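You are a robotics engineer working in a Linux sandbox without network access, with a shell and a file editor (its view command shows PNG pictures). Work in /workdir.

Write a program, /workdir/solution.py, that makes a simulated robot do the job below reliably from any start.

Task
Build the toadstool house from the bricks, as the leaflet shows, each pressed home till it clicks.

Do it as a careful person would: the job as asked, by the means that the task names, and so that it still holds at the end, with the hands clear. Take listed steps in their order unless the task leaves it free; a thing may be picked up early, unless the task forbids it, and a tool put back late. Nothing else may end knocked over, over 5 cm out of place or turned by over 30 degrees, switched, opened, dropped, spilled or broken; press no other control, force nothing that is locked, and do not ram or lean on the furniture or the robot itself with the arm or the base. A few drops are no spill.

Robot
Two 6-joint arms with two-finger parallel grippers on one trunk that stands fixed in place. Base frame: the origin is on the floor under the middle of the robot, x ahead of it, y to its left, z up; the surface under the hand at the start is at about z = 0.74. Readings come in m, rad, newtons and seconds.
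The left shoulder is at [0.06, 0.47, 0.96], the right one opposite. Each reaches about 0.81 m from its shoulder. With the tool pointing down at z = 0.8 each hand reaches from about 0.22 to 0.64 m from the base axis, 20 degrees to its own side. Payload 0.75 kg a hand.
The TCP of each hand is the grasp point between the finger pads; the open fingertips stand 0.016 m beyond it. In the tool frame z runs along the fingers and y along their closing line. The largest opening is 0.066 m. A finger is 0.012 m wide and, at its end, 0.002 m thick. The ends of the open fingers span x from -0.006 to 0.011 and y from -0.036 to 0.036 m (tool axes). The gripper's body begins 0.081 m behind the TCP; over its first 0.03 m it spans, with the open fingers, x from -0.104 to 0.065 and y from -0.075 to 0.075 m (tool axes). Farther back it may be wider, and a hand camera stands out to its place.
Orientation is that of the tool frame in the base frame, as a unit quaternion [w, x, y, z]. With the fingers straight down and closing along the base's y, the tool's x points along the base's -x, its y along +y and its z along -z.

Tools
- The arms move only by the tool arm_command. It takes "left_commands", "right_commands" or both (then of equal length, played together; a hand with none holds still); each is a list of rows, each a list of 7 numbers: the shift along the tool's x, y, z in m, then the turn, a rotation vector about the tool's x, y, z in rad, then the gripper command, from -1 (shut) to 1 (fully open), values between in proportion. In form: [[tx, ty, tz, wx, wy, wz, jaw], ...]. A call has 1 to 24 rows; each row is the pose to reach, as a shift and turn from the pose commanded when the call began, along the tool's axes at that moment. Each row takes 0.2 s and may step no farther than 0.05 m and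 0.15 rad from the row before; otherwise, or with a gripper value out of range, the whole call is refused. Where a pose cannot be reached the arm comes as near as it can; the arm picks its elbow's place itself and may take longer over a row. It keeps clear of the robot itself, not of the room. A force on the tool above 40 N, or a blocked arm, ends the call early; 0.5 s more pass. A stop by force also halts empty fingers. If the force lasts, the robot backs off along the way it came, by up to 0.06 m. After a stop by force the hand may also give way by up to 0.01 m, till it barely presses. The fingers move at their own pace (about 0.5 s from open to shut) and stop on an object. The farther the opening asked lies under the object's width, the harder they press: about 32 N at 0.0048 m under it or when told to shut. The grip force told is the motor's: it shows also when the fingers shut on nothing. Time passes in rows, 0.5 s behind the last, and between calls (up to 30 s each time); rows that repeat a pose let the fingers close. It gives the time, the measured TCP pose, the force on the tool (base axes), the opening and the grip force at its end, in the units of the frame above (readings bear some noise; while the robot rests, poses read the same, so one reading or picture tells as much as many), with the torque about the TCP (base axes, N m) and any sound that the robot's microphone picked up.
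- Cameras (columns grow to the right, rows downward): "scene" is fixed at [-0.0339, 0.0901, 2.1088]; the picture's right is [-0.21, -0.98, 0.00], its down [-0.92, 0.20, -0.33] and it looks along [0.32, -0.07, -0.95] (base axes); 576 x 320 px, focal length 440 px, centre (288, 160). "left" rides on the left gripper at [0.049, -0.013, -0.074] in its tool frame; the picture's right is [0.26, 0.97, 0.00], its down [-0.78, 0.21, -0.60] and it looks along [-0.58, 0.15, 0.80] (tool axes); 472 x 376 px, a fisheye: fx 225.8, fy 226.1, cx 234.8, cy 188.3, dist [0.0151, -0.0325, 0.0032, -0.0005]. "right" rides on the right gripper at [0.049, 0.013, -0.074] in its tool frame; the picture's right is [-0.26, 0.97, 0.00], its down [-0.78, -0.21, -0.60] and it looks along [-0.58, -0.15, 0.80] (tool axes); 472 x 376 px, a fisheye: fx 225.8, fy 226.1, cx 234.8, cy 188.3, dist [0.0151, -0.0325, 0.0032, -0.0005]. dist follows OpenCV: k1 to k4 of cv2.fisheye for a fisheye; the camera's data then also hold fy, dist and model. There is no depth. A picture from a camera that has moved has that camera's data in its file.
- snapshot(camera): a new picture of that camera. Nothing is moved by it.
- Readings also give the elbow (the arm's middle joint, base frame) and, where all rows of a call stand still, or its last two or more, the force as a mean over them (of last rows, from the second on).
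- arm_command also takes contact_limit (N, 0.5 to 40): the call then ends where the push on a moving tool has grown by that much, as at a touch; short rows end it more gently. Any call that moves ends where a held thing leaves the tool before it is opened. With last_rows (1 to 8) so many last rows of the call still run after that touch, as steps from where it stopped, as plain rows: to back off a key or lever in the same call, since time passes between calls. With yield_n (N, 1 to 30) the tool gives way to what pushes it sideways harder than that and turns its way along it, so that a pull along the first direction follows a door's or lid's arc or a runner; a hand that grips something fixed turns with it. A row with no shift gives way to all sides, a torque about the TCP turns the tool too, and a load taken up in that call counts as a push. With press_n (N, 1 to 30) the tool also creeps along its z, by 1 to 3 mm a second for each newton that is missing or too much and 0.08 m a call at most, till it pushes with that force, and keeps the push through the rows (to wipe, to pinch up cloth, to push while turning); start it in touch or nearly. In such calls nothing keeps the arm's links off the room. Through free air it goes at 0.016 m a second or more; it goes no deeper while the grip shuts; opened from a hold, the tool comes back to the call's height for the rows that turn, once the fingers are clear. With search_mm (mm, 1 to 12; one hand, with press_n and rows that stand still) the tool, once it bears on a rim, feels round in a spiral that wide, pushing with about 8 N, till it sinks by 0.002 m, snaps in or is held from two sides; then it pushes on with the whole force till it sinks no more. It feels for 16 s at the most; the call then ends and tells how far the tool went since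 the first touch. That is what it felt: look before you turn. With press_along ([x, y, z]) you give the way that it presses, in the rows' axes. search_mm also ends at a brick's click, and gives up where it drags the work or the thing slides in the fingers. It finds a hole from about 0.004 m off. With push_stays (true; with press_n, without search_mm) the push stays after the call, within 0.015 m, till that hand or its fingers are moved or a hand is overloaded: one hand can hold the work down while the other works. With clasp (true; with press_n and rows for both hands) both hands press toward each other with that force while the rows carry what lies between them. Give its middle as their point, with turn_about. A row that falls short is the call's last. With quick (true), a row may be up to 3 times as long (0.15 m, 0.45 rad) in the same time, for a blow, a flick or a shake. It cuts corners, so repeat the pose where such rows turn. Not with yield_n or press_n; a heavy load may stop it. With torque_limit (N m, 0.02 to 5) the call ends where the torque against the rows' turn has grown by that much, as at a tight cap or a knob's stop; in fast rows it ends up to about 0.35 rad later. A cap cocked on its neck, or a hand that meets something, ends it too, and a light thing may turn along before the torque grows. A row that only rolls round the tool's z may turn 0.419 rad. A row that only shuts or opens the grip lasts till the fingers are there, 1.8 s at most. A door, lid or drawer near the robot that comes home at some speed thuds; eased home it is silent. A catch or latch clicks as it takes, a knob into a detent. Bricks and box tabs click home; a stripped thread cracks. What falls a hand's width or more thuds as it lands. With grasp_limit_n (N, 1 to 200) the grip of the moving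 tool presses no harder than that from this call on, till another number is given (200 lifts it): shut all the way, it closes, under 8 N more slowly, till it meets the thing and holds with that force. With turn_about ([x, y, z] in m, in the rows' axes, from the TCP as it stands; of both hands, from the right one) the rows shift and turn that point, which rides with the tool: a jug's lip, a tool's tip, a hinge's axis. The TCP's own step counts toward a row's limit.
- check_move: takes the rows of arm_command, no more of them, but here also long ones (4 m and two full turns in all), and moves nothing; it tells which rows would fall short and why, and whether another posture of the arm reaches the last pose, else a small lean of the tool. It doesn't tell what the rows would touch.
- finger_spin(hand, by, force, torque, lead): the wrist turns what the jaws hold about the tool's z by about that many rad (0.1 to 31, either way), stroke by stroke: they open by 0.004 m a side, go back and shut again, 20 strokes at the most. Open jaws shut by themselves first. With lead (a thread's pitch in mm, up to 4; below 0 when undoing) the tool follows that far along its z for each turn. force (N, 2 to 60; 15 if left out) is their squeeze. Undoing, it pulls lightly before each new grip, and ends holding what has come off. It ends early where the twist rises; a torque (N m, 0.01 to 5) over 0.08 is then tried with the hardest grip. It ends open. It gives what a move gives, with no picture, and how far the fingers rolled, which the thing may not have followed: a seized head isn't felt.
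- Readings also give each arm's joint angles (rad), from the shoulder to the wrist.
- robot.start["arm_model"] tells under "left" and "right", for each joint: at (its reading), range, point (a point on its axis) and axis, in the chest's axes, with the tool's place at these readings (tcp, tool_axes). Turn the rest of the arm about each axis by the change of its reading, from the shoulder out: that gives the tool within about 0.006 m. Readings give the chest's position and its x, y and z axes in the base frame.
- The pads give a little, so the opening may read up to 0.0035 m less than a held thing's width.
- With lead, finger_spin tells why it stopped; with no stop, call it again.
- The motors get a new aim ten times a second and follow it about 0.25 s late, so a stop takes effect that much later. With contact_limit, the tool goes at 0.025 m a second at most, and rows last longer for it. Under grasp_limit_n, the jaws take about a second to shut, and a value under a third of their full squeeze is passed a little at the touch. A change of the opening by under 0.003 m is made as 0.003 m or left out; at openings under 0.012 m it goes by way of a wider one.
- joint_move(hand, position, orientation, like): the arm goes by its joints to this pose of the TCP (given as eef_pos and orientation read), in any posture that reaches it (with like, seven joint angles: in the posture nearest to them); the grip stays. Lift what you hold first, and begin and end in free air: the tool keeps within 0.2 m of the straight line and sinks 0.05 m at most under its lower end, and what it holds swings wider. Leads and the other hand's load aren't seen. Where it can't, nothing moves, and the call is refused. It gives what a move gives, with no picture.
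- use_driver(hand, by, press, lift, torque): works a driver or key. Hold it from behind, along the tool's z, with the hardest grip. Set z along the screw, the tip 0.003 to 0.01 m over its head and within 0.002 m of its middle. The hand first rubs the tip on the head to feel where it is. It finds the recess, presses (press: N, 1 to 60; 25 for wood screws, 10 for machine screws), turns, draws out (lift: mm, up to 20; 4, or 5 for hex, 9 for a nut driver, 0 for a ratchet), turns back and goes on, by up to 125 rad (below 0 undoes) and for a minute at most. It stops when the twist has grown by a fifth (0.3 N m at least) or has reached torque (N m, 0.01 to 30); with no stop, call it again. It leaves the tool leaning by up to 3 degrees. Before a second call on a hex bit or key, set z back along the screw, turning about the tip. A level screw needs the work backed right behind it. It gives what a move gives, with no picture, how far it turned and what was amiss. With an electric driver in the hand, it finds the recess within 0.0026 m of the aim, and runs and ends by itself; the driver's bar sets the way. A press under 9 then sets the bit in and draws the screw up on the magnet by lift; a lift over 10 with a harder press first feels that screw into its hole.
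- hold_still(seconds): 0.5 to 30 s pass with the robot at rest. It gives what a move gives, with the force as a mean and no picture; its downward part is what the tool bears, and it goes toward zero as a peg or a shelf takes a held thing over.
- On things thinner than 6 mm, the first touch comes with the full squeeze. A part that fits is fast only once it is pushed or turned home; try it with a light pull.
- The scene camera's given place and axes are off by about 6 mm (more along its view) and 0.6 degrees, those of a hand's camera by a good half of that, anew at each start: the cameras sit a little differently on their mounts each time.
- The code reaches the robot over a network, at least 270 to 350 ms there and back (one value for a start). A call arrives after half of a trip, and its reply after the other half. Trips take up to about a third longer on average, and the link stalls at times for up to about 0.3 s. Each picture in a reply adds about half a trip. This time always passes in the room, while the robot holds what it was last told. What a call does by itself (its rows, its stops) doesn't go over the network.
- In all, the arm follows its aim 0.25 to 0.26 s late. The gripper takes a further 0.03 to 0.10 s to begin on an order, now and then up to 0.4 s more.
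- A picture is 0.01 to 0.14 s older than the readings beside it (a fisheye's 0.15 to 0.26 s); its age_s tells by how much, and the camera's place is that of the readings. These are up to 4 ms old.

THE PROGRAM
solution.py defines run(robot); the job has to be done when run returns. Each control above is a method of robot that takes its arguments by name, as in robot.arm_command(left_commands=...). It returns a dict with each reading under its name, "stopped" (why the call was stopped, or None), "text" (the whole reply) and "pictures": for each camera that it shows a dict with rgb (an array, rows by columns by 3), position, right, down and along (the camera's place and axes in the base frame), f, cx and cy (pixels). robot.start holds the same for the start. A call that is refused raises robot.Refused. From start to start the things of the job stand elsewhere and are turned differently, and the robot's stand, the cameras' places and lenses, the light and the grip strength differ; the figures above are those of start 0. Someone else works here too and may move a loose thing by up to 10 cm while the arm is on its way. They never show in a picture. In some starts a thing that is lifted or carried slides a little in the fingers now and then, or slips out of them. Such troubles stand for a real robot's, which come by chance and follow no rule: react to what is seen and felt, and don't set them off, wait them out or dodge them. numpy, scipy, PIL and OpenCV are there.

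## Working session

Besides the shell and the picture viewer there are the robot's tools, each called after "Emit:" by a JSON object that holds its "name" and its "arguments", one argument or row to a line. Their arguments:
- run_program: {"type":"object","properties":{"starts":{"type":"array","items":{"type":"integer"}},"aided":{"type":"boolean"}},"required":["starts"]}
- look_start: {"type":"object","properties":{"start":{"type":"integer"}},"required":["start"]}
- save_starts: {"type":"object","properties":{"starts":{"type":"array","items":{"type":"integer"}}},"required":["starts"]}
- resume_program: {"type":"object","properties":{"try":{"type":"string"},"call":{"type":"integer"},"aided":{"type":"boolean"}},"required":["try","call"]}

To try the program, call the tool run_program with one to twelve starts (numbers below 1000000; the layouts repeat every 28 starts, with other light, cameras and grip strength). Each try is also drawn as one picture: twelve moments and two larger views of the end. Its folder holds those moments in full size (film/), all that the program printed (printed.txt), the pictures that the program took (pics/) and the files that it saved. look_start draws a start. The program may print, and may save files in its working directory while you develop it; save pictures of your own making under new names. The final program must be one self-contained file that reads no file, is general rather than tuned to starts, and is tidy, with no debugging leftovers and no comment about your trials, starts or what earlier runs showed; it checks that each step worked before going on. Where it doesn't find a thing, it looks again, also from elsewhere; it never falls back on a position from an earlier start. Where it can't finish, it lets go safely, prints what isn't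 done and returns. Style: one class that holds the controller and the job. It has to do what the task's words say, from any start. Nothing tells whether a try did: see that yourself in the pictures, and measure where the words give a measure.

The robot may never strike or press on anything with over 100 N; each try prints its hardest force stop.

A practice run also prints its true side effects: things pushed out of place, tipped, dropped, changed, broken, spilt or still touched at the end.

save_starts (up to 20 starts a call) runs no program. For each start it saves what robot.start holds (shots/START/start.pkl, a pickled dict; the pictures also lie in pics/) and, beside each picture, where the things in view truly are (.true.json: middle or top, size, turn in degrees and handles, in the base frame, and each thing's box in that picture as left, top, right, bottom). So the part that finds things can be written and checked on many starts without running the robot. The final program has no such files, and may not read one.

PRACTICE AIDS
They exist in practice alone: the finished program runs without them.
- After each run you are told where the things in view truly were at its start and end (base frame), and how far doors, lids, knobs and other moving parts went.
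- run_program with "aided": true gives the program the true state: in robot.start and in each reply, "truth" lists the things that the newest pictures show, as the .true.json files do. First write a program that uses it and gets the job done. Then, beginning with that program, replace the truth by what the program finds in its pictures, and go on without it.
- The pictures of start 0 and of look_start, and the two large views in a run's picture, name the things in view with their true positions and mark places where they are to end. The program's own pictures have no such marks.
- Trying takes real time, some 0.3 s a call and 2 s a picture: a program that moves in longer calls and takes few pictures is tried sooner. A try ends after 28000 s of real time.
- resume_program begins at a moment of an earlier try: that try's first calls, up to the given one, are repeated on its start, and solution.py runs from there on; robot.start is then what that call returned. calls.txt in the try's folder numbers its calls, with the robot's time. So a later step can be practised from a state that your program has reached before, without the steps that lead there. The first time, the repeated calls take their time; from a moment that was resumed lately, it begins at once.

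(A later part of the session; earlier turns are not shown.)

```bash
cd /workdir; cat src/k_control.py
```

```text
class Builder:
    """The controller of both arms, what it knows of the table, and the job."""

    def __init__(self, robot):
        self.robot, self.reading = robot, robot.start
        self.state, self.doubt = np.zeros(2 * len(ARM_DOUBT)), np.diag(np.tile(ARM_DOUBT, 2) ** 2)
        self.arms = {hand: Record(aim=None, opening=WIDE, seen_at=self.joints(hand), mount=None, load=None, anchored=False,
                                  slots=np.arange(len(ARM_DOUBT)) + index * len(ARM_DOUBT))
                     for index, hand in enumerate(SIDE)}
        self.things, self.leaflet = [], None
        self.house = self.new_thing([BASE], np.eye(4))
        self.ground = np.full(CELLS.shape[:2], TABLE, np.float32)
        self.hand, self.site, self.spread, self.unfound = None, None, [], 0
        self.done, self.clicks, self.clicks_due, self.popped = 0, 0, 1, False

    # ------------------------------------------------------------ moving

    def command(self, control, **arguments):
        try:
            self.reading = control(**arguments)
        except self.robot.Refused as refusal:
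            raise RuntimeError(f"a move was refused: {refusal}") from refusal
        self.listen(self.reading)

    def listen(self, reply):
        """Counts the bricks that click home, less those that pop loose."""
        heard = str(reply.get("heard"))
        self.clicks += heard.count("click") - heard.count("pop")
        self.popped |= "pop" in heard

    def joints(self, hand):
        side = -SIDE[hand]
        q = np.delete(self.reading[hand + "_joint angles"], 2) * (side, 1, 1, side, 1, side)
        tool, rates = chain(hand, q)
        weights = np.array([5, 5, 5, 0.5, 0.5, 0.5])
        rates, rest = rates * weights[:, None], gap(reading_pose(self.reading, hand), tool) * weights
        return q + np.linalg.solve(rates.T @ rates + np.eye(6), rates.T @ rest)

    def tool(self, hand):
        return true_tool(hand, self.joints(hand), self.state[self.arms[hand].slots])

    def as_read(self, hand, target):
        """What the tool's pose reads when it truly is at the target."""
        errors, plain = self.state[self.arms[hand].slots], target
        for _ in range(3):
            q = joints_for(hand, plain)
            plain = nudged(target, gap(chain(hand, q)[0], true_tool(hand, q, errors)))
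        return plain

    def anchor(self, hand):
        """Gives the arm an aim that is known exactly, where it stands."""
        q, side = easy_aim(hand, self.joints(hand)), -SIDE[hand]
        tool = chain(hand, q)[0]
        self.command(self.robot.joint_move, hand=hand, position=tool[:3, 3].tolist(),
                     orientation=np.roll(Rotation.from_matrix(tool[:3, :3]).as_quat(), 1).tolist(),
                     like=np.insert(q * (side, 1, 1, side, 1, side), 2, 0).tolist())
        self.arms[hand].aim, self.arms[hand].anchored = q, not self.reading["stopped"]

    def send(self, hand, aims, opening=None):
        """Plays joint aims as rows."""
        arm = self.arms[hand]
        arm.opening = arm.opening if opening is None else opening
        aims, frames = list(aims), [chain(hand, arm.aim)[0]]
        while aims:
            frames, rows = frames[-1:], []
            while aims and len(rows) < 24:
                frame = chain(hand, aims[0])[0]
                step = gap(frame, frames[-1])
                if norm(step[:3]) > 0.049 or norm(step[3:]) > 0.148:
                    aims.insert(0, (aims[0] + arm.aim) / 2)
                    continue
                arm.aim, row = aims.pop(0), inverse(frames[0]) @ frame
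                frames.append(frame)
                rows.append([*row[:3, 3].tolist(), *turn_of(row).tolist(), 2 * float(arm.opening) / WIDE - 1])
            self.command(self.robot.arm_command, **{hand + "_commands": rows})
            stop = self.reading["stopped"]
            if stop:
                arm.aim, arm.anchored = self.joints(hand), False
                self.anchor(hand)
                raise RuntimeError(f"the {hand} arm was stopped: {stop}")

    def path(self, hand, targets):
        """Joint angles that take the tool from where it is through the targets on straight lines."""
        path = [self.joints(hand)]
        for target in targets:
            goal = self.as_read(hand, target)
            start, change = path[-1], joints_for(hand, goal) - path[-1]
            begin = chain(hand, start)[0][:3, 3]
            for t in np.linspace(0, 1, 6 + int(norm(goal[:3, 3] - begin) / 0.025 + abs(change[5]) / 0.25))[1:]:
                q = start + t * change
                for _ in range(3 * (t < 1)):
                    tool, rates = chain(hand, q)
                    rates, error = rates[:3, :3], begin + t * (goal[:3, 3] - begin) - tool[:3, 3]
                    q[:3] += np.linalg.solve(rates.T @ rates + 0.001 * np.eye(3), rates.T @ error)
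                path.append(q)
        return path

    def move(self, hand, *targets, pace=0.035, opening=None, push=0.0):
        """Takes the tool through the targets, each joint's aim leading it by its friction."""
        path = self.path(hand, targets)
        frames = [chain(hand, q)[0] for q in path]
        steps = np.array([gap(b, a) for a, b in zip(frames, frames[1:])])
        rows = np.r_[0, np.cumsum(np.maximum(norm(steps[:, :3], axis=1) / pace, norm(steps[:, 3:], axis=1) / 0.12))]
        times = rows[-1] - np.r_[0, 0.1, 0.4, np.arange(1, rows[-1])]
        times = times[np.r_[True, times[1:] > 0]][::-1]
        last, aims = path[0], []
        back, forth = leads(hand, last)
        way = np.clip((self.arms[hand].aim - last - back) / (forth - back), 0.2, 0.8)
        for q in np.transpose([np.interp(times, rows, joint) for joint in np.transpose(path)]):
            moving = np.abs(q - last) > 0.001
            way, last = np.where(moving, q > last, way), np.where(moving, q, last)
            back, forth = leads(hand, q)
            aims.append(q + back + way * (forth - back) + self.strain(hand, q, push))
        self.send(hand, aims, opening)

    def travel(self, hand, target, opening=None):
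        """Moves to the target high enough above all that is known, after the other arm has made room."""
        if target is not PARKED[hand]:
            self.park("left" if hand == "right" else "right")
        arm = self.arms[hand]
        if not arm.anchored:
            self.anchor(hand)
        start, opening = self.tool(hand), None if arm.load else opening
        heights, points = self.heights(0.012), self.riders(hand, max(arm.opening, opening or 0))
        for level in np.arange(min(start[2, 3], target[2, 3]), TABLE + 0.35, 0.015):
            ends = [shift(z=max(level - end[2, 3], 0)) @ end for end in (start, target)]
            path = self.path(hand, ends)[len(self.path(hand, ends[:1])) - 1:]
            errors = self.state[arm.slots]
            if min(clearance(heights, hand, true_tool(hand, q, errors), points) for q in path) > 0.009:
                break
        if level > start[2, 3] + 0.002:
            self.move(hand, ends[0], pace=0.025)
        self.move(hand, ends[1], target, opening=opening)

    @staticmethod
    def strain(hand, q, push):
        """How far the aims must lead the joints for the tool to push straight down with this force."""
        return -push * chain(hand, q)[1][2] / STIFFNESS

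    def rest(self, hand, opening=None):
        """Takes all push off the tool and leaves the joints where they are; then sets the fingers."""
        q, aim = self.joints(hand), self.arms[hand].aim
        easy = easy_aim(hand, q)
        if np.abs(self.strain(hand, q, 1) @ (aim - easy)) > 0.02 * np.abs(self.strain(hand, q, 1)).sum():
            self.send(hand, [(aim + easy) / 2, easy])
        if opening is not None:
            self.send(hand, [easy], opening)

    def settle(self, hand, held, goal, tolerance=0.00035):
        """Trims the wrist till the frame held, lowered by the shoulder alone, would land on the goal."""
        extra, before = np.zeros(3), np.zeros(6)
        for _ in range(11):
            q = self.joints(hand)
            frame, rates = self.tool(hand) @ held, chain(hand, q)[1]
            rates[:3] += np.cross(rates[3:].T, frame[:3, 3] - self.tool(hand)[:3, 3]).T
            error = gap(goal, frame)
            lower = error[2] / rates[2, 1]
            error -= rates[:, 1] * lower
            rates -= np.outer(rates[:, 1], rates[2] / rates[2, 1])
            trims = np.linalg.solve(rates[[0, 1, 5], 3:], error[[0, 1, 5]])
            sizes = np.abs(trims) * np.r_[norm(rates[:2, 3:5], axis=0), 0.035]
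            dbg('settle', np.round(error * U, 2), sizes * 1e3, (self.arms[hand].aim - q) * 1e3)
            if sizes.max() < tolerance:
                return
            (back, forth), aim = leads(hand, q), easy_aim(hand, q)
            aim[1] = q[1] + forth[1] - 0.005
            stuck = np.abs(q - before)[3:] < 0.001
            extra = np.where(stuck & (sizes > tolerance), extra + 0.002 * np.sign(trims), 0)
            trimmed = q[3:] + trims + extra + np.where(trims > 0, forth[3:], back[3:])
            aim[3:], before = np.where(sizes > tolerance, trimmed, aim[3:]), q
            self.send(hand, [aim])
            tolerance *= 1.05

    def lower(self, hand, drop, push):
        """Lowers the tool by the shoulder alone, so that the other joints stay trimmed, and on to a light push."""
        q = self.joints(hand)
        start = easy_aim(hand, q)
        start[1] = q[1] + leads(hand, q)[1, 1]
        end = start.copy()
        end[1] += self.strain(hand, q, push)[1] - drop / chain(hand, q)[1][2, 1]
        self.send(hand, np.linspace(start, end, 4)[1:])

    def press(self, hand, start, push):
        """Pushes straight down on what the tool bears on, and keeps the tool over where it was at the joint angles start."""
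        q = self.joints(hand)
        tool, rates = chain(hand, q)
        q += 1.5 * np.linalg.solve(rates, gap(chain(hand, start)[0], tool) * (1, 1, 0, 1, 1, 1))
        end = easy_aim(hand, q)
        end[1] = q[1] + leads(hand, q)[1, 1]
        end += self.strain(hand, q, push)
        self.send(hand, np.linspace(self.arms[hand].aim, end, 4)[1:])

    # ------------------------------------------------------------ seeing

    def solids(self, *skipped):
        """The kind and frame of each part that stands on the table."""
        return [(p.kind, self.where(thing) @ p.pose) for thing in self.things
                if all(thing is not s for s in skipped) for p in thing.parts]

    def heights(self, margin, *skipped):
        """The map of heights; a house that has been lost may stand anywhere round its last place."""
        heights = height_map(self.ground, self.solids(*skipped), margin)
        if self.house.parts[1:] and not self.knows(self.house):
            top = TABLE + max(p.pose[2, 3] for p in self.house.parts) + BRICK_H + STUD_H
            heights = np.maximum(heights, top * (norm(CELLS - self.where(self.house)[:2, 3], axis=2) < 0.18))
        return heights.astype(np.float32)

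    def riders(self, hand, opening):
        """The points of the hand and its load in the tool's frame."""
        load = self.arms[hand].load
        held = [apply(load.held, SHAPES[load.parts[0].kind].edges[::3, :3])] if load else []
        return np.vstack([hand_points(2 * PITCH if load else opening)] + held)

    def look_at(self, point, distance=0.16, hand=None, swing=0.0):
        """A view of a point of the table from this far beyond the fingers, by the nearer hand unless one is named."""
        hand = hand or ("left" if point[1] > 0 else "right")
        heading = heading_to(hand, point)
        heights, points = self.heights(0.015), hand_points(WIDE)
        for back, lean in grid(distance + np.arange(0, 0.3, 0.04), np.arange(0, 0.9, 0.12)):
            tool = on_table(point, heading) @ pose(rot_y(-lean) @ rot_z(swing) @ DOWN) @ shift(z=-back)
            if joint_margin(hand, tool) > 0.1 and clearance(heights, hand, tool, points) > 0.02:
                self.travel(hand, tool, WIDE)
                break
        return self.look(hand)

    def picture(self, camera):
        reply = self.robot.snapshot(camera=camera)
        self.listen(reply)
        return reply["pictures"][camera]

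    def look(self, hand):
        """A view from the hand; the arm's local error is forgotten as far as it has moved since the last."""
        arm, q = self.arms[hand], self.joints(hand)
        kept = np.exp(-norm((q - arm.seen_at) * (1, 1, 1, 1, 1, 0.3)) / 0.5)
        local, arm.seen_at = arm.slots[LOCAL], q
        self.state[local] *= kept
        self.doubt[local] *= kept
        self.doubt[:, local] *= kept
        self.doubt[local, local] += (1.02 - kept ** 2) * ARM_DOUBT[LOCAL] ** 2
        view = make_view(self.picture(hand), self.tool(hand) @ arm.mount)
        view.hand, view.q = hand, q
        return view

    def new_thing(self, parts, frame):
        thing = Record(parts=parts, slots=len(self.state) + np.arange(3), held=None, sure=False, range=9.0, moves=0)
        self.state, self.doubt = np.pad(self.state, (0, 3)), np.pad(self.doubt, (0, 3))
        self.put(thing, frame)
        return thing

    def put(self, thing, frame, doubt=0.02):
        self.state[thing.slots] = *frame[:2, 3], yaw_of(frame)
        self.loosen(thing, doubt)

    def loosen(self, thing, doubt):
        self.doubt[thing.slots, thing.slots] += (doubt * np.array([1, 1, 20])) ** 2

    def where(self, thing):
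        return on_table(self.state[thing.slots[:2]], self.state[thing.slots[2]])

    def sensitivity(self, view, thing, in_tool, state):
        """Where a frame that is seen from the tool lies, and how its gap to the thing changes with the state."""
        slots = self.arms[view.hand].slots
        seen, rates = true_tool(view.hand, view.q, state[slots]) @ in_tool, np.zeros((6, len(state)))
        rates[:, slots] = np.transpose([gap(seen, true_tool(view.hand, view.q, state[slots] + 1e-5 * d) @ in_tool) * 1e5
                                        for d in np.eye(len(slots))])
        rates[[0, 1, 5], thing.slots] = 1
        return seen, rates

    def weigh(self, view, thing, fit):
        """The arm's errors and the things' places as this fit would correct them, and how odd the fit is."""
        in_tool = self.arms[view.hand].mount @ inverse(view.pose) @ fit.pose
        noise = 4 * np.linalg.inv(fit.information + np.eye(6)) + np.diag([1e-8] * 3 + [1e-6] * 3)
        state = self.state
        for _ in range(2):
            seen, rates = self.sensitivity(view, thing, in_tool, state)
            surprise = gap(seen, on_table(state[thing.slots[:2]], state[thing.slots[2]])) + rates @ (state - self.state)
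            spread = rates @ self.doubt @ rates.T + noise
            gain = np.linalg.solve(spread, rates @ self.doubt).T
            state = self.state + gain @ surprise
        return Record(state=state, doubt=self.doubt - gain @ spread @ gain.T, surprise=surprise,
                      oddness=surprise @ np.linalg.solve(spread, surprise))

    def fuse(self, view, thing, fit):
        """Takes a fit into the map; one far from what was expected tells that the thing has been moved."""
        result, before = self.weigh(view, thing, fit), (self.state.copy(), self.doubt.copy())
        dbg('fuse', thing.parts[0].colour, thing.parts[0].kind, result.surprise * U, 'chi %.1f match %.2f col %.2f n %d' % (result.oddness, fit.match, fit.colour, fit.count))
        if result.oddness > 25:
            self.put(thing, fit.pose)
            result = self.weigh(view, thing, fit)
        if result.oddness > 50:
            self.state, self.doubt = before
            return False
        self.state, self.doubt = result.state, (result.doubt + result.doubt.T) / 2
        view.pose = true_tool(view.hand, view.q, self.state[self.arms[view.hand].slots]) @ self.arms[view.hand].mount
        return True

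    def loads(self):
        return [(arm.load.parts[0].kind, self.tool(hand) @ arm.load.held) for hand, arm in self.arms.items() if arm.load]

    def around(self, thing):
        """The solids that may hide the thing from a hand's camera."""
        place = self.where(thing)[:2, 3]
        return self.loads() + [(kind, frame) for kind, frame in self.solids(thing)
                               if norm(frame[:2, 3] - place) < 0.08 + frame[2, 3] - TABLE]

    def track(self, view, thing):
        """Finds a known thing in the view about where it is expected."""
        guess, others = self.where(thing), self.around(thing)
        rates = self.sensitivity(view, thing, self.arms[view.hand].mount @ inverse(view.pose) @ guess, self.state)[1]
        sigma = np.sqrt(np.diag(rates @ self.doubt @ rates.T))
        guesses = search(view, thing.parts, guess, min(0.005 + 2.5 * norm(sigma[:2]), 0.035),
                         span(min(3 * sigma[5], 0.4), 0.1), others)
        fit = locate(view, thing.parts, [guess] + guesses, [0.01] * 3 + [0.06, 0.06, 0.1], others)
        if not convincing(thing.parts, fit): dbg('untracked', thing.parts[0].colour, thing.parts[0].kind, guess[:2, 3] * 1e3, 'match %.2f col %.2f n %d' % (fit.match, fit.colour, fit.count))
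        return convincing(thing.parts, fit) and self.fuse(view, thing, fit)

    def examine(self, view, thing, area=None):
        """Decides anew what the thing at this place is and how it is turned."""
        colour, place, others = thing.parts[0].colour, self.where(thing)[:3, 3], self.around(thing)
        kinds = sorted({step.kind for step in STEPS if step.colour == colour})
        kinds = [kind for kind in kinds if area is None or area > 2.4 * SHAPES[kind].half.prod() or len(kinds) == 1]
        choices = [thing.parts] if thing is self.house else [[part(kind, colour)] for kind in kinds]
        fits = [identify(view, parts, place, others) for parts in choices]
        before = self.where(thing)
        for fit in fits:
            if len(fit.parts) == 1:
                fit.pose = min(twins(fit.parts[0].kind, fit.pose), key=lambda frame: norm(gap(frame, before)))
            self.put(thing, fit.pose)
            fit.evidence -= self.weigh(view, thing, fit).oddness
        fits.sort(key=lambda fit: -fit.evidence)
        dbg('examine', colour, place[:2] * 1e3, [(f.parts[0].kind, round(f.evidence), round(f.match, 2), round(float(f.colour), 2)) for f in fits])
        if not fits or not convincing(fits[0].parts, fits[0]) or share_shown(view, fits[0].parts, fits[0].pose) < 0.6:
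            return False
        thing.parts, thing.range = fits[0].parts, norm(place - view.pose[:3, 3])
        thing.sure = share_shown(view, thing.parts, fits[0].pose) > 0.85 and all(
            fits[0].evidence > fit.evidence + 15 for fit in fits[1:])
        self.put(thing, fits[0].pose)
        return self.fuse(view, thing, fits[0])

    def forget(self, thing):
        self.things = [other for other in self.things if other is not thing]

    def unexplained(self, view, reach):
        """The patches of the view that are neither the leaflet nor a known thing."""
        covered = outline(view, apply(self.leaflet, on_sheet(grid([-1, 1], [-1, 1]) * (SHEET / 2 + 0.015))))
        for kind, frame in self.solids() + self.loads():
            covered |= outline(view, apply(frame, SHAPES[kind].corners), 2)
        return patches(view, covered, reach)

    def scan(self, view, target=None):
        """Brings the map up to date with all that the view shows from near by."""
        for thing in sorted(self.things, key=lambda t: norm(self.where(t)[:3, 3] - view.pose[:3, 3])):
            distance = norm(self.where(thing)[:3, 3] - view.pose[:3, 3])
            shown = share_shown(view, thing.parts, self.where(thing))
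            points = apply(self.where(thing), SHAPES[thing.parts[0].kind].studs)
            if thing is target or (distance < NEAR and shown > 0.8 and unhidden(view, points, self.around(thing)).all()):
                doubtful = thing is not self.house and (not thing.sure or (thing is target and distance < 0.75 * thing.range))
                if not (not doubtful and self.track(view, thing)) and not self.examine(view, thing):
                    dbg('forget', thing.parts[0].colour, thing.parts[0].kind)
                    self.forget(thing)
        tried = []
        while True:
            fresh = [p for p in self.unexplained(view, NEAR) if all(norm(p.place - place) > 0.015 for place in tried)
                     and not (p.colour == "green" and self.knows(self.house))]
            if not fresh:
                return
            patch = min(fresh, key=lambda p: (p.colour != "green", norm(p.place - view.pose[:3, 3])))
            thing = self.house if patch.colour == "green" else self.new_thing([part("2x2", patch.colour)], np.eye(4))
            tried.append(patch.place)
            self.put(thing, on_table(patch.place, 0))
            if self.examine(view, thing, patch.area):
                self.things = [thing] + [other for other in self.things if other is self.house
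                                         or norm(self.state[other.slots[:2]] - self.state[thing.slots[:2]]) > 0.028]

    def knows(self, thing):
        return any(thing is other for other in self.things)
```

```bash
cd /workdir; sed -n 1,320p src/l_job.py
```

```text
    def bricks(self):
        return [thing for thing in self.things if thing is not self.house]

    def steps_left(self):
        return STEPS[len(self.house.parts) - 1:]

    def missing(self):
        """The parts that are still to be built in and whose place isn't known."""
        wanted = list(self.steps_left())
        for brick in self.bricks():
            matches = [index for index, step in enumerate(wanted) if alike(step, brick.parts[0]) and brick.sure]
            wanted = [step for index, step in enumerate(wanted) if index not in matches[:1]]
        return wanted + ([] if self.knows(self.house) else [BASE])

    def scene(self):
        """The fixed camera's view with both arms parked, shifted so that it agrees with the map."""
        for hand in SIDE:
            self.park(hand)
        view = make_view(self.picture("scene"))
        coloured = [thing for thing in self.things if thing.parts[0].colour != "white"]
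        if len(coloured) > 2:
            moves = grid(span(0.04, 0.002), span(0.04, 0.002), [0])
            score = sum(colour_score(view, colour_samples(view, thing.parts[:1], self.where(thing), []), self.where(thing), moves)
                        for thing in coloured)
            view.pose = shift(*-moves[score.argmax()]) @ view.pose
        leaflet = find_leaflet(view)
        if leaflet is None and self.leaflet is None:
            raise RuntimeError("the leaflet isn't in sight")
        if leaflet is not None and len(self.house.parts) == 1:
            self.leaflet, self.ground = leaflet, ground_with(leaflet)
        return view

    def survey(self, near=None):
        """Looks for missing things: where the fixed camera shows something of their colour, then all over."""
        hints = self.unexplained(self.scene(), 9)
        raster = grid(np.arange(0.3, 0.8, 0.11), np.arange(-0.5, 0.6, 0.17), [TABLE])
        raster = [point for point in raster if lookup(self.ground, cell_of(point)) < TABLE + 0.05]
        hints += [Record(colour=None, place=point) for point in raster]
        place, looks = (0.45, 0, TABLE) if near is None else near, {}
        while self.missing():
            colours = {step.colour for step in self.missing()}
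            unsure = [brick for brick in self.bricks() if not brick.sure and looks.get(brick.slots[0], 0) < 2]
            hints = [hint for hint in hints if hint.colour is None or hint.colour in colours]
            if unsure and not any(hint.colour for hint in hints):
                count = looks[unsure[0].slots[0]] = looks.get(unsure[0].slots[0], 0) + 1
                self.scan(self.look_at(self.where(unsure[0])[:3, 3], 0.07, swing=0.8 * (count - 1)), unsure[0])
            elif hints:
                hint = min(hints, key=lambda h: norm(h.place - place) + 0.5 * (h.place[1] * place[1] < 0) + 3 * (h.colour is None)
                           - (h.colour == "green") + 2 * (min(reach_to(hand, h.place) for hand in SIDE) > 0.78 or abs(h.place[1]) > 0.56))
                place, view = hint.place, self.look_at(hint.place)
                self.scan(view)
                hints = [h for h in hints if h is not hint and not (
                    norm(h.place - view.pose[:3, 3]) < NEAR - 0.03 and share_shown(view, [STEPS[5]], on_table(h.place, 0)) > 0.95)]
            else:
                break
        self.unfound = len(self.missing())
        self.spread += [point for kind, frame in self.solids() for point in apply(frame, SHAPES[kind].corners)[:, :2]]
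        dbg('MAP', [(t.parts[0].colour[0] + t.parts[0].kind, (self.where(t)[:2, 3] * 1e3).round().astype(int).tolist()) for t in self.things], 'missing', [(p.colour, p.kind) for p in self.missing()])

    def table(self):
        """The cells that surely lie on the table: those among the things that have been seen on it."""
        cells = np.zeros(self.ground.shape, np.uint8)
        cv2.fillConvexPoly(cells, cv2.convexHull(cell_of(np.array(self.spread)).round().astype(np.int32)), 1)
        return (cells > 0) & (self.ground < TABLE + 0.001)

    # ------------------------------------------------------------ handling

    def park(self, hand):
        if norm(self.tool(hand)[:3, 3] - PARKED[hand][:3, 3]) > 0.06:
            self.travel(hand, PARKED[hand], WIDE)

    def width(self, hand):
        return self.reading[hand + "_gripper_width"]

    def holds(self, hand):
        return self.width(hand) > 0.02

    def pick(self, hand, brick, before, after):
        """Takes the brick with this grasp, unless a look from near by shows that things have changed."""
        kind, expected = brick.parts[0].kind, self.where(brick)
        self.travel(hand, expected @ before @ shift(z=-0.04), WIDE)
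        self.scan(self.look(hand), brick)
        change, tool = gap(self.where(brick), expected), self.where(brick) @ before
        if not self.knows(brick) or brick.parts[0].kind != kind or norm(change[:2]) > 0.015 or abs(change[5]) > 0.3:
            return False
        opening = opening_for(hand, tool, self.heights(0.003, brick), not np.allclose(before, after))
        if not opening:
            return False
        self.move(hand, tool @ shift(z=-0.025), opening=opening)
        self.move(hand, tool, pace=0.012)
        for _ in range(2):
            error = gap(self.tool(hand), tool)
            dbg('pick', kind, opening, error * U)
            if norm(error[:2]) > 0.003 or abs(error[2]) > 0.25 * apply(before, TIP)[2] + 0.0005:
                self.move(hand, tool, pace=0.012)
        self.loosen(brick, 0.01)
        self.grip(hand, brick, self.where(brick), after)
        dbg('gripped', self.width(hand) * 1e3)
        if self.width(hand) > 2 * PITCH + 0.0015:
            brick.held = inverse(self.tool(hand)) @ self.where(brick)
        self.move(hand, shift(z=0.03) @ self.tool(hand), pace=0.015)
        return True

    def grip(self, hand, brick, frame, grasp):
        """Shuts the fingers on the brick that stands at the frame; their pads centre it and square it up."""
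        found = inverse(self.tool(hand)) @ frame
        tilt = np.arctan2(found[0, 2], found[2, 2]) - np.arctan2(grasp[2, 0], grasp[2, 2])
        brick.held, brick.sighted = pose(rot_y(tilt) @ grasp[:3, :3].T, found[:3, 3] * (1, 0, 1)), False
        self.send(hand, [self.arms[hand].aim], 0)
        if not self.holds(hand):
            raise RuntimeError("the fingers shut on nothing")
        self.forget(brick)
        self.arms[hand].load = brick

    def let_go(self, hand):
        """Opens just enough to rise past the studs and bricks beside this one, then wider."""
        opening = max(0.0345, self.width(hand) + 0.003)
        self.arms[hand].load = None
        self.rest(hand)
        self.rest(hand, opening)
        tool = self.tool(hand)
        for rise in (0.008, 0.012):
            if self.tool(hand)[2, 3] < tool[2, 3] + 0.004:
                self.move(hand, shift(z=rise) @ tool, pace=0.006)
        self.move(hand, shift(z=0.012) @ tool @ shift(z=-0.03), pace=0.012, opening=opening + 0.0075)

    def put_down(self, hand, spot):
        brick = self.arms[hand].load
        self.travel(hand, shift(z=0.012) @ spot @ inverse(brick.held))
        self.move(hand, spot @ inverse(brick.held), pace=0.008, push=1.5)
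        self.put(brick, self.tool(hand) @ brick.held, 0.003)
        self.let_go(hand)
        self.things.append(brick)
        brick.moves += 1

    def direct_grasp(self, kind, frame, step, heights):
        """A grasp with which the building hand can take a brick from here straight to its step, or None."""
        grasps = twins(kind, np.eye(4)) @ building_grasp(self.hand, self.site, step)[0]
        grasps = sorted(grasps, key=lambda grasp: np.abs(joints_for(self.hand, frame @ grasp)[[3, 5]]).sum())
        openings = [opening_for(self.hand, frame @ grasp, heights) for grasp in grasps]
        return grasps[np.argmax(openings)] if max(openings) else None

    def carries_after(self, brick, spot, heights):
        """How often a brick at this spot must yet be set down before it can be built in."""
        kind = brick.parts[0].kind
        step = next((step for step in self.steps_left() if alike(step, brick.parts[0])), None)
        if step is None or self.direct_grasp(kind, spot, step, heights) is not None:
            return 0
        for count, hand in enumerate(sorted(SIDE, key=lambda name: name != self.hand), 1):
            if any(ways_to_take(hand, kind, spot, heights)):
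                return count
        return np.inf

    def best_spot(self, hand, brick, grasp, reserved):
        """The cost and frame of the best free place where the hand can set the brick down for the building hand."""
        shape, lean = SHAPES[brick.parts[0].kind], np.hypot(*grasp[:2, 2])
        heights, later = self.heights(0.004, brick), height_map(self.ground, self.solids(brick) + reserved, 0.004)
        room = cv2.distanceTransform((later < TABLE + 0.001).astype(np.uint8), cv2.DIST_L2, 3)[::6, ::6] * CELL
        inside = cv2.erode(self.table().astype(np.uint8), np.ones((11, 11), np.uint8))[::6, ::6] > 0
        good = inside & (room > PITCH + 0.012) & (np.abs(reach_to(hand, CELLS[::6, ::6]) - 0.44 - 0.2 * lean) < 0.14)
        places, room = CELLS[::6, ::6][good], room[good] - norm(shape.half)
        costs = (10 * (np.abs(reach_to(self.hand, places) - 0.43) - 0.11).clip(0) + 15 * (0.035 - room).clip(0)
                 + 15 * (0.15 - norm(places - self.site[:2, 3], axis=1)).clip(0)
                 + 0.5 * norm(places - self.where(brick)[:2, 3], axis=1))
        best = (np.inf, None)
        for _ in range(min(30, len(costs))):
            cost, place = costs.min(), places[costs.argmin()]
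            costs[norm(places - place, axis=1) < 0.02] = np.inf
            for swing in (0, 0.5, -0.5, 1.0, -1.0, 1.5):
                spot = on_table(place, heading_to(hand, place) + swing + np.pi - yaw_of(grasp))
                if (cost + 0.1 * abs(swing) < best[0] and lookup(later, cell_of(apply(spot, shape.ring))).max() < TABLE + 0.001
                        and opening_for(hand, spot @ grasp, heights) > 0.04):
                    total = cost + 0.1 * abs(swing) + 1.2 * self.carries_after(brick, spot, later)
                    best = min(best, (total, spot), key=lambda entry: entry[0])
        return best

    def bring(self, brick, reserved=()):
        """Moves a brick toward a free place near the building hand, or else slides it; tells whether there was a way."""
        plans, heights = [], self.heights(0.004, brick)
        for hand in SIDE:
            grasps = list(ways_to_take(hand, brick.parts[0].kind, self.where(brick), heights))
            grasps.sort(key=lambda grasp: (-grasp.risk, -abs(joints_for(hand, self.where(brick) @ grasp.before)[5])))
            for grasp in {grasp.lean: grasp for grasp in grasps}.values():
                cost, spot = self.best_spot(hand, brick, grasp.after, list(reserved))
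                plans.append((cost + 0.6 * grasp.lean + grasp.risk + 0.1 * (hand != self.hand), hand, grasp, spot))
        cost, hand, grasp, spot = min(plans, key=lambda plan: plan[0], default=(np.inf,) * 4)
        dbg('BRING', brick.parts[0].colour, brick.parts[0].kind, self.where(brick)[:2, 3] * 1e3, *([hand, grasp.lean, round(grasp.risk, 2), spot[:2, 3] * 1e3, round(cost, 2)] if cost < 99 else ['drag']))
        if cost == np.inf:
            return self.drag(brick)
        if self.pick(hand, brick, grasp.before, grasp.after):
            self.put_down(hand, spot)
        return True

    def ways_to_slide(self, hand, thing, goal):
        """The opening, and the tool in the thing's frame along the way, by which the fingertips can slide it to the goal."""
        frames, heights, kind = between(self.where(thing), goal, 5), self.heights(0.004, thing), thing.parts[0].kind
        maps = [np.maximum(heights, height_map(self.ground, house_solids(frame, thing.parts[1:]), 0.004)) for frame in frames]
        heading, back = heading_to(hand, frames[2][:3, 3]) - yaw_of(frames[2]), (inverse(goal) @ frames[0])[:2, 3]
        for pair in stud_pairs(kind, heading, 0.4 * SHAPES[kind].height * back / (norm(back) + 0.001)):
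            touches = []
            for frame, heights in zip(frames, maps):
                touches.append(touch_on(hand, frame, pair, np.arange(0, 0.9, 0.0625), heights))
                if touches[-1] is None:
                    break
            else:
                yield Record(opening=pair.opening, touches=np.array(touches))

    def slide(self, hand, thing, goal, way):
        """Rests the fingertips on the thing and draws it over the table to the goal."""
        expected = self.where(thing)
        self.travel(hand, expected @ way.touches[0] @ shift(z=-0.06), WIDE)
        self.scan(self.look(hand), thing)
        change = gap(self.where(thing), expected)
        if self.knows(thing) and norm(change[:2]) < 0.012 and abs(change[5]) < 0.2:
            tools = shift(z=-0.002) @ np.array(between(self.where(thing), goal, len(way.touches))) @ way.touches
            self.move(hand, shift(z=0.017) @ tools[0], opening=way.opening)
            self.move(hand, tools[0], pace=0.008, push=5)
            dbg('touch', way.opening, gap(self.tool(hand), tools[0]) * U, self.reading[hand + '_wrist_force'])
            self.move(hand, *tools[1:], pace=0.01, push=5)
            dbg('slid', gap(self.tool(hand), tools[-1]) * U, self.reading[hand + '_wrist_force'])
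            self.put(thing, self.tool(hand) @ inverse(way.touches[-1]), 0.012)
            self.move(hand, shift(z=0.03) @ self.tool(hand), pace=0.015)
            self.scan(self.look_at(self.where(thing)[:3, 3], 0.13, hand), thing)
            dbg('after', gap(self.where(thing), goal) * U)

    def drag(self, brick):
        """Slides a brick that no hand can grip to the nearest place where one can; tells whether there was a way."""
        start, shape, heights = self.where(brick), SHAPES[brick.parts[0].kind], self.heights(0.004, brick)
        hand, plans = min(SIDE, key=lambda name: reach_to(name, start[:3, 3])), []
        body, table = shape.edges[::4, :3], self.table()
        for length, angle in grid(np.arange(0.03, 0.16, 0.02), np.arange(0, 6.2, np.pi / 8)):
            goal = shift(length * np.cos(angle), length * np.sin(angle)) @ start
            bumps = sum(lookup(heights, cell_of(apply(frame, body))).max() > TABLE + 0.001 for frame in between(start, goal, 7)[1:])
            if lookup(table, cell_of(goal[:3, 3])):
                plans.append((bumps + 5 * length + 25 * max(reach_to(hand, goal[:3, 3]), 0.57), goal))
        for _, goal in sorted(plans, key=lambda plan: plan[0])[:12]:
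            for way in self.ways_to_slide(hand, brick, goal):
                dbg('DRAG', hand, start[:2, 3] * 1e3, goal[:2, 3] * 1e3, np.arccos(-way.touches[0][2, 2] * 0.99999))
                self.slide(hand, brick, goal, way)
                return True
        return False

    def make_room(self, brick, reserved=()):
        """Moves the brick or, where there is no way to, one of those that stand round it."""
        frame = self.where(brick)
        others = sorted(self.bricks(), key=lambda other: norm(gap(self.where(other), frame)[:2]))[1:4]
        others = [other for other in others if norm(gap(self.where(other), frame)[:2]) < 0.16]
        keep_free = [*reserved, ("base", frame), *house_solids(self.site, STEPS)]
        if not self.bring(brick, reserved) and not any(self.bring(other, keep_free) for other in others):
            raise RuntimeError(f"the {brick.parts[0].colour} {brick.parts[0].kind} can't be reached")

    # ------------------------------------------------------------ the job

    def in_the_way(self, site):
        """The bricks that the base plate would meet on its way to the site."""
        places = np.array([self.where(brick)[:3, 3] for brick in self.bricks()]).reshape(-1, 3)
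        sizes = np.array([norm(SHAPES[brick.parts[0].kind].half) for brick in self.bricks()])
        gaps = [norm((np.abs(apply(inverse(frame), places)[:, :2]) - SHAPES["base"].half).clip(0), axis=1)
                for frame in between(self.where(self.house), site, 7)[1:]]
        return [brick for brick, near in zip(self.bricks(), np.min(gaps, 0) < sizes + 0.002) if near]

    def choose_site(self):
        """Chooses the building hand and the base plate's site so that the least has to be carried about."""
        table, here, steps = self.table(), self.where(self.house), self.steps_left()
        places = np.array([self.where(brick)[:2, 3] for brick in self.bricks()]).reshape(-1, 2)
        cells, options = CELLS[::10, ::10][table[::10, ::10]], []
        fronts = twins("base", here) if len(self.house.parts) == 1 else [here]
        for hand, other in (("left", "right"), ("right", "left")):
            reaches = reach_to(hand, places)
            shared = cells[(reach_to(hand, cells) < 0.56) & (reach_to(other, cells) < 0.68)]
            sites = [on_table(cell, heading_to(hand, cell) - np.pi / 2 + swing)
                     for cell in cells[np.abs(reach_to(hand, cells) - 0.45) < 0.085] for swing in span(0.75, 0.25)]
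            for site in sites + fronts:
                stays, place = any(site is front for front in fronts), site[:2, 3]
                swing = np.arccos(np.sin(heading_to(hand, place) - yaw_of(site)))
                if swing < 0.9 and (stays or lookup(table, cell_of(apply(site, SHAPES["base"].corners))).all()):
                    front = min(fronts, key=lambda frame: norm(gap(site, frame)))
                    handover = (norm(shared - place, axis=1) > 0.14).sum() > 3
                    cost = ((reaches > 0.57).sum() + (reaches > 0.68).sum() * (not handover)
                            + 0.3 * (norm(places - place, axis=1) < 0.12).sum() + 15 * max(reach_to(hand, place) - 0.49, 0)
                            + 5 * norm(place - here[:2, 3]) + 0.5 * abs(gap(site, front)[5]) + 2 * (not stays) + swing ** 2)
                    if not stays:
                        cost += 1.5 * len(self.in_the_way(site @ inverse(front) @ here))
                    options.append((cost, hand, site, front, stays))
        for cost, hand, site, front, stays in sorted(options, key=lambda option: option[0]):
            if can_build(hand, site, steps, self.ground, 0.1 if stays else 0.19) and reach_to(hand, here[:3, 3]) < 0.72:
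                self.hand, self.site = hand, site
                if front is not fronts[0]:
                    self.state[self.house.slots[2]] += np.pi
                dbg('SITE', hand, show(here), show(site), round(cost, 1), stays)
                return stays
        raise RuntimeError("there is no place to build")

    def site_house(self):
        """Slides the base plate to where one hand can do all the steps, with the bricks cleared from its way."""
        for attempt in range(8):
            if self.choose_site():
                return
            reserved = [("base", frame) for frame in between(self.where(self.house), self.site, 8)]
            for brick in self.in_the_way(self.site):
                if self.knows(brick):
                    self.make_room(brick, reserved + house_solids(self.site, STEPS))
            ways = list(islice(self.ways_to_slide(self.hand, self.house, self.site), 1 + 2 * attempt))
            if ways and self.knows(self.house) and not self.in_the_way(self.site):
                self.slide(self.hand, self.house, self.site, ways[-1])
            self.find(BASE)
            if can_build(self.hand, self.where(self.house), self.steps_left(), self.ground, 0.08):
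                return
        raise RuntimeError("the base plate can't be brought within reach")

    def sight(self, hand, brick):
        """Sees how the brick sits in the fingers, and tells whether the house stands on the table where it was."""
        view, tool = self.look(hand), self.tool(hand)
        loose, guess = np.array([0.003, 0.001, 0.003, 0.02, 0.1, 0.02]), tool @ brick.held
        steady, shifted, tilted = (locate(view, brick.parts, [guess], loose * share, masked=False)
                                   for share in (0.015, (1, 1, 1, 0.1, 0.015, 0.5), 1))
        if max(shifted.match, tilted.match) < 0.55:
            guesses = [tool @ shift(x, 0, z) @ pose(rot_y(tilt)) @ brick.held
                       for x, z, tilt in grid(span(0.008, 0.004), span(0.008, 0.004), span(0.2, 0.2))]
```

```bash
cd /workdir; sed -n 320,610p src/l_job.py
```

```text
                       for x, z, tilt in grid(span(0.008, 0.004), span(0.008, 0.004), span(0.2, 0.2))]
            tilted = locate(view, brick.parts, guesses, loose, masked=False)
        fits = ((steady, 0.05 if brick.sighted else -1), (shifted, 0), (tilted, -0.07))
        fit = max(fits, key=lambda entry: entry[0].match + entry[1])[0]
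        dbg('held', gap(inverse(tool) @ fit.pose, brick.held) * U, 'match %.2f %.2f %.2f' % (steady.match, shifted.match, tilted.match), 'tilted by', gap(tilted.pose, fit.pose) * U)
        if fit.match < 0.35 or not self.holds(hand):
            raise RuntimeError("the brick isn't seen in the fingers")
        brick.held, brick.sighted = inverse(tool) @ fit.pose, True
        self.loosen(self.house, 0.001)
        return self.track(view, self.house)

    def expect_house(self, seen):
        if not seen:
            self.forget(self.house)
            raise RuntimeError("the house isn't where it was")

    def slot(self, step, height=0.0, aside=0.0):
        return self.where(self.house) @ step.pose @ shift(aside, 0, height)

    def height(self, hand, held, step):
        """How far the frame that rides with the tool is above the step's slot."""
        return (self.tool(hand) @ held)[2, 3] - self.slot(step)[2, 3]

    def clicked(self):
        return self.clicks >= self.clicks_due

    def push_home(self, hand, held, step, hardest, stuck=0.0026):
        """Comes down and presses ever harder till the frame held clicks into the slot; gives up where it stays up or slips."""
        push, before = 7, self.clicks
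        self.loosen(self.house, 0.003)
        try:
            self.lower(hand, self.height(hand, held, step) - 0.0035, push)
            start, landed = self.joints(hand), self.tool(hand) @ held
            while True:
                dbg('TRY' if push == 7 else 'press', round(push), gap(inverse(self.slot(step)) @ self.tool(hand) @ held, np.eye(4)) * U * 10, self.reading[hand + '_wrist_force'])
                height, drift = self.height(hand, held, step), norm(gap(self.tool(hand) @ held, landed)[:2])
                if height > 0.0022:
                    self.clicks_due = max(self.clicks_due, self.clicks + 1)
                more = min(6, hardest - push, (FORCE_LIMIT - norm(self.reading[hand + "_wrist_force"])) / 2)
                astray = height < -0.0018 or (height > stuck and push > 18) or (height > 0.002 and drift > 0.0015)
                if (self.clicked() and self.clicks > before) or astray or more < 1.5:
                    break
                push += more
                self.press(hand, start, push)
        except RuntimeError as stop:
            print(f"While pressing: {stop}")
        self.rest(hand)

    def sits(self, hand, brick, step):
        """Whether the brick has taken hold of its studs: it has clicked or sunk onto them, or the house comes up with it."""
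        if self.height(hand, brick.held, step) < 0.0022:
            if self.clicked():
                return True
            seen = self.sight(hand, brick)
            error = gap(self.tool(hand) @ brick.held, self.slot(step))
            dbg('sunk', error * U)
            if seen and norm(error[:3]) < 0.0018 and norm(error[3:]) < 0.05:
                return True
        touch = self.tool(hand)
        self.move(hand, shift(z=0.0085 - self.height(hand, brick.held, step)) @ touch, pace=0.006)
        if self.sight(hand, brick):
            self.clicks_due = self.clicks + 1
            return False
        dbg('LIFTED')
        self.move(hand, touch, pace=0.004, push=4)
        return True

    def line_up(self, hand, brick, step, offset):
        """Brings the brick to just above its studs by what the hand's camera shows, down past any brick beside it."""
        error = gap(self.tool(hand) @ brick.held, self.slot(step))
        if norm(error[:3]) > 0.012 or norm(error[3:5]) > 0.02:
            reach = SHAPES[step.kind].half[0] + 0.001
            aside = 0.0025 * any(abs(apart[2]) < 0.001 and norm(apart[:2]) < reach + SHAPES[p.kind].half[0]
                                 for p in self.house.parts for apart in [gap(p.pose, step.pose)])
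            self.check_grip(brick, step)
            self.travel(hand, self.slot(step, 0.032, aside) @ inverse(brick.held))
            self.expect_house(self.sight(hand, brick))
            self.check_grip(brick, step)
            way = [self.slot(step, 0.028, aside), self.slot(step, 0.012, aside), self.slot(step, 0.0075)]
            self.move(hand, *way @ inverse(brick.held), pace=0.01)
            self.expect_house(self.sight(hand, brick))
        self.settle(hand, brick.held, self.slot(step, 0.004) @ pose(place=offset))

    @staticmethod
    def check_grip(brick, step):
        grasp = inverse(brick.held)
        turned = min(norm(gap(grasp, wanted)[3:]) for wanted in step.grasps)
        if turned > 0.16 or apply(grasp, TIP)[2] < finger_height(step.kind) - 0.0045:
            raise RuntimeError("the brick has shifted in the fingers")

    def fit_on(self, hand, step, lined_up=False):
        """Sets the brick held onto its studs and presses it home; one that doesn't go on is lifted and tried again."""
        brick = self.arms[hand].load
        for attempt in range(10):
            if attempt or not lined_up:
                self.line_up(hand, brick, step, 0.0005 * (attempt > 2) * rot_z(2.4 * attempt)[:, 0])
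            self.push_home(hand, brick.held, step, 25 if step.pose[2, 3] < BRICK_H else 35, 0.0026 + 0.0003 * attempt)
            if self.sits(hand, brick, step):
                self.house.parts = self.house.parts + [step]
                return self.let_go(hand)
        raise RuntimeError("the brick doesn't go onto its studs")

    def seen_home(self, hand, step):
        """Whether the hand's camera shows the step's brick down on its seat."""
        above = self.slot(step, 0.012) @ building_grasp(hand, self.where(self.house), step)[0] @ shift(z=-0.03)
        if norm(gap(self.tool(hand), above)[:3]) > 0.05:
            self.travel(hand, above, WIDE)
        view = self.look(hand)
        self.loosen(self.house, 0.003)
        self.expect_house(self.track(view, self.house))
        others = house_solids(self.where(self.house), [p for p in self.house.parts if p is not step])
        fit = locate(view, [part(step.kind, step.colour)], [self.slot(step, height) for height in (0, 0.002, 0.004)],
                     [5e-5, 5e-5, 0.002, 0.001, 0.001, 0.001], others)
        dbg('seat', gap(fit.pose, self.slot(step)) * U, 'match %.2f col %.2f n %d' % (fit.match, fit.colour, fit.count))
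        return bool(fit.match > 0.4 and gap(fit.pose, self.slot(step))[2] < 0.0015)

    def thumb(self, hand, step, along):
        """Presses on the brick's studs with the fingertips; tells whether they found it down on its seat."""
        lower = [p for p in self.house.parts if abs(p.pose[2, 3] - step.pose[2, 3]) > 0.001 and p is not step]
        heights = height_map(self.ground, self.solids(self.house) + house_solids(self.where(self.house), lower), 0.002)
        point = (along * (SHAPES[step.kind].half[0] - PITCH), 0)
        ways = [(pair, touch) for heading, lean in step.ways for pair in stud_pairs(step.kind, heading, point, 240)[:4]
                for touch in [touch_on(hand, self.slot(step), pair, [lean], heights)] if touch is not None]
        if not ways:
            return False
        pair, touch = min(ways, key=lambda way: way[0].cost + 0.3 * norm(
            (joints_for(hand, self.slot(step) @ way[1]) - self.joints(hand))[[3, 5]]))
        held = inverse(touch) @ shift(z=-0.001)
        self.travel(hand, self.slot(step, 0.035) @ touch, WIDE)
        self.expect_house(self.track(self.look(hand), self.house))
        self.move(hand, self.slot(step, 0.02) @ touch, opening=pair.opening)
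        self.move(hand, self.slot(step, 0.008) @ touch, pace=0.008)
        self.settle(hand, held, self.slot(step, 0.002), 0.0007)
        dbg('THUMB', step.colour, step.kind, pair.place * 1e3, round(pair.heading, 2), round(pair.opening, 4))
        self.push_home(hand, held, step, 40, 0.003)
        felt = bool(abs(self.height(hand, held, step)) < 0.0015)
        dbg('thumbed', self.clicked(), self.height(hand, held, step) * 1e3)
        self.move(hand, self.slot(step, 0.015) @ touch, pace=0.012)
        self.move(hand, self.slot(step, 0.035) @ touch, opening=WIDE)
        return felt

    def make_sure(self, hand, step):
        """Thumbs the brick till it has clicked and is seen or felt home; without a click, it must be seen and felt so."""
        seen, felt = self.seen_home(hand, step), False
        for along in (0, 0.6, -0.6):
            if self.clicked() and (seen or felt):
                return True
            felt = self.thumb(hand, step, along)
            seen = self.seen_home(hand, step)
        return self.clicked() + seen + felt >= 2

    def take_back(self, hand, step):
        """Grips the step's brick again where it lies on its studs."""
        grasp = building_grasp(hand, self.where(self.house), step)[0]
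        dbg('AGAIN')
        self.travel(hand, self.slot(step, 0.03) @ grasp, 0.042)
        self.move(hand, self.slot(step, 0.0035) @ grasp, pace=0.008)
        self.house.parts = self.house.parts[:-1]
        self.grip(hand, self.new_thing([part(step.kind, step.colour)], self.slot(step)), self.slot(step, 0.0035), grasp)

    def find(self, wanted):
        """Looks again for all that has got lost, and makes sure of the base plate and the part wanted."""
        def lacking():
            return not self.knows(self.house) or not any(alike(wanted, thing.parts[0]) for thing in self.things)

        if lacking() or len(self.missing()) > self.unfound:
            self.survey()
        if lacking():
            raise RuntimeError(f"the {wanted.colour} {wanted.kind} isn't found" if self.knows(self.house) else "the base plate isn't found")

    def hemmed_in(self, brick):
        """Whether the house, grown up to this brick's turn, would leave the hands no easy grasp of it."""
        kind, frame = brick.parts[0].kind, self.where(brick)
        turns = [index for index, step in enumerate(STEPS) if alike(step, brick.parts[0])]
        if norm(gap(frame, self.site)[:2]) > 0.25 or not turns or turns[-1] < self.done or brick.moves > 2:
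            return False
        grown = height_map(self.ground, house_solids(self.site, STEPS[:turns[-1]]), 0.006 if brick.moves else 0.012)
        return not any(brick.moves or (grasp.risk == 0 and grasp.lean < 0.8)
                       for hand in SIDE for grasp in ways_to_take(hand, kind, frame, grown))

    def fetch(self, step):
        """Gets the step's brick into the building hand, and first the base plate and other bricks to where they serve."""
        for _ in range(20):
            self.find(step)
            if self.hand is None or not can_build(self.hand, self.where(self.house), self.steps_left(), self.ground, 0.02):
                self.scene()
                self.site_house()
                continue
            self.site = self.where(self.house)
            fitting = [brick for brick in self.bricks() if alike(step, brick.parts[0])]
            fitting.sort(key=lambda brick: norm(gap(self.where(brick), self.site)[:2])
                         + reach_to(self.hand, self.where(brick)[:3, 3]).clip(0.57))
            grasps = [self.direct_grasp(step.kind, self.where(brick), step, self.heights(0.004, brick)) for brick in fitting]
            brick, grasp = next(((b, g) for b, g in zip(fitting, grasps) if g is not None), (fitting[0], None))
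            if any(self.bring(other, house_solids(self.site, STEPS)) for other in self.bricks()
                   if other is not brick and self.hemmed_in(other)):
                continue
            if grasp is None:
                self.make_room(brick)
            elif self.pick(self.hand, brick, grasp, grasp):
                wanted = inverse(building_grasp(self.hand, self.site, step)[0])
                brick.held = min(twins(step.kind, brick.held), key=lambda held: norm(gap(held, wanted)))
                return
        raise RuntimeError("the brick can't be fetched")

    def add_brick(self, step):
        """Does one step of the leaflet; a brick that isn't found home is taken hold of and fitted anew."""
        if self.house.parts[-1] is step:
            self.find(BASE)
        else:
            self.fetch(step)
            self.clicks_due = self.clicks + 1
            self.fit_on(self.hand, step)
        for _ in range(2):
            if self.make_sure(self.hand, step):
                return
            self.take_back(self.hand, step)
            self.fit_on(self.hand, step, lined_up=True)
        raise RuntimeError("the brick doesn't stay home")

    def firm_up(self):
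        """Presses once more on all that is on top, so that a brick that has popped loose clicks home again."""
        self.popped = False
        for step, along in ((STEPS[-3], 1), (STEPS[-3], -1), (STEPS[-2], 0), (STEPS[-1], 0)):
            self.find(BASE)
            self.clicks_due = max(self.clicks + 1, len(STEPS))
            self.thumb(self.hand, step, along)

    def recover(self):
        """Frees both hands after a mishap; a brick that is still held is set down."""
        for hand, arm in self.arms.items():
            if arm.load and not self.holds(hand):
                arm.load = None
            if self.tool(hand)[2, 3] < TABLE + 0.2:
                self.rest(hand, None if arm.load else max(arm.opening, 0.042))
                self.move(hand, shift(z=0.035) @ self.tool(hand), pace=0.012)
            if arm.load:
                if not self.knows(self.house):
                    self.survey()
                spot = self.best_spot(hand, arm.load, inverse(arm.load.held), house_solids(self.where(self.house), STEPS))[1]
                self.put_down(hand, self.where(arm.load) if spot is None else spot)

    def prepare(self):
        """Finds how each hand's camera sits, by the fingertips against the brightest of three backgrounds."""
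        for hand, arm in self.arms.items():
            picture, tool = self.robot.start["pictures"][hand], reading_pose(self.robot.start, hand)
            images = [picture["rgb"]]
            self.anchor(hand)
            for _ in range(2):
                self.move(hand, shift(-0.03, 0.075 * SIDE[hand]) @ self.tool(hand), opening=WIDE)
                images.append(self.picture(hand)["rgb"])
            arm.mount = camera_mount(dict(picture, rgb=np.max(images, 0)), tool)
            dbg('mount', gap(arm.mount, inverse(tool) @ given_pose(picture)) * U)

    def attempt(self, *actions):
        """Does the actions in turn; tells whether that went without a mishap."""
        try:
            for action in actions:
                action()
        except (RuntimeError, ValueError) as mishap:
            print(f"With {self.done} of {len(STEPS)} bricks built in: {mishap}")
            dbg('MISHAP', mishap, traceback.format_exc() if isinstance(mishap, ValueError) else '')
            return False
        return True

    def persist(self, action):
        """Does the action, anew after each mishap, a few times at most; tells whether it got through."""
        return self.attempt(action) or any(self.attempt(self.recover, action) for _ in range(5))

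    def build(self):
        for step in STEPS[self.done:]:
            dbg('STEP', self.done + 1, step.colour, step.kind, self.reading['time_s'], 'clicks', self.clicks, ckpt(self))
            if not self.persist(lambda: self.add_brick(step)):
                break
            self.done += 1
        dbg('FINAL', self.popped, self.clicks, ckpt(self))
        for _ in range(2):
            if self.done == len(STEPS) and (self.popped or self.clicks < len(STEPS)):
                self.persist(self.firm_up)
        self.attempt(self.recover)
        for hand in SIDE:
            self.attempt(lambda: self.park(hand))
        if self.done < len(STEPS):
            print("Not built in: " + ", ".join(f"{step.colour} {step.kind}" for step in STEPS[self.done:]))
        elif self.clicks < len(STEPS):
            print("The house stands, but not every brick was heard to click home.")
        else:
            print("The house is built.")
```

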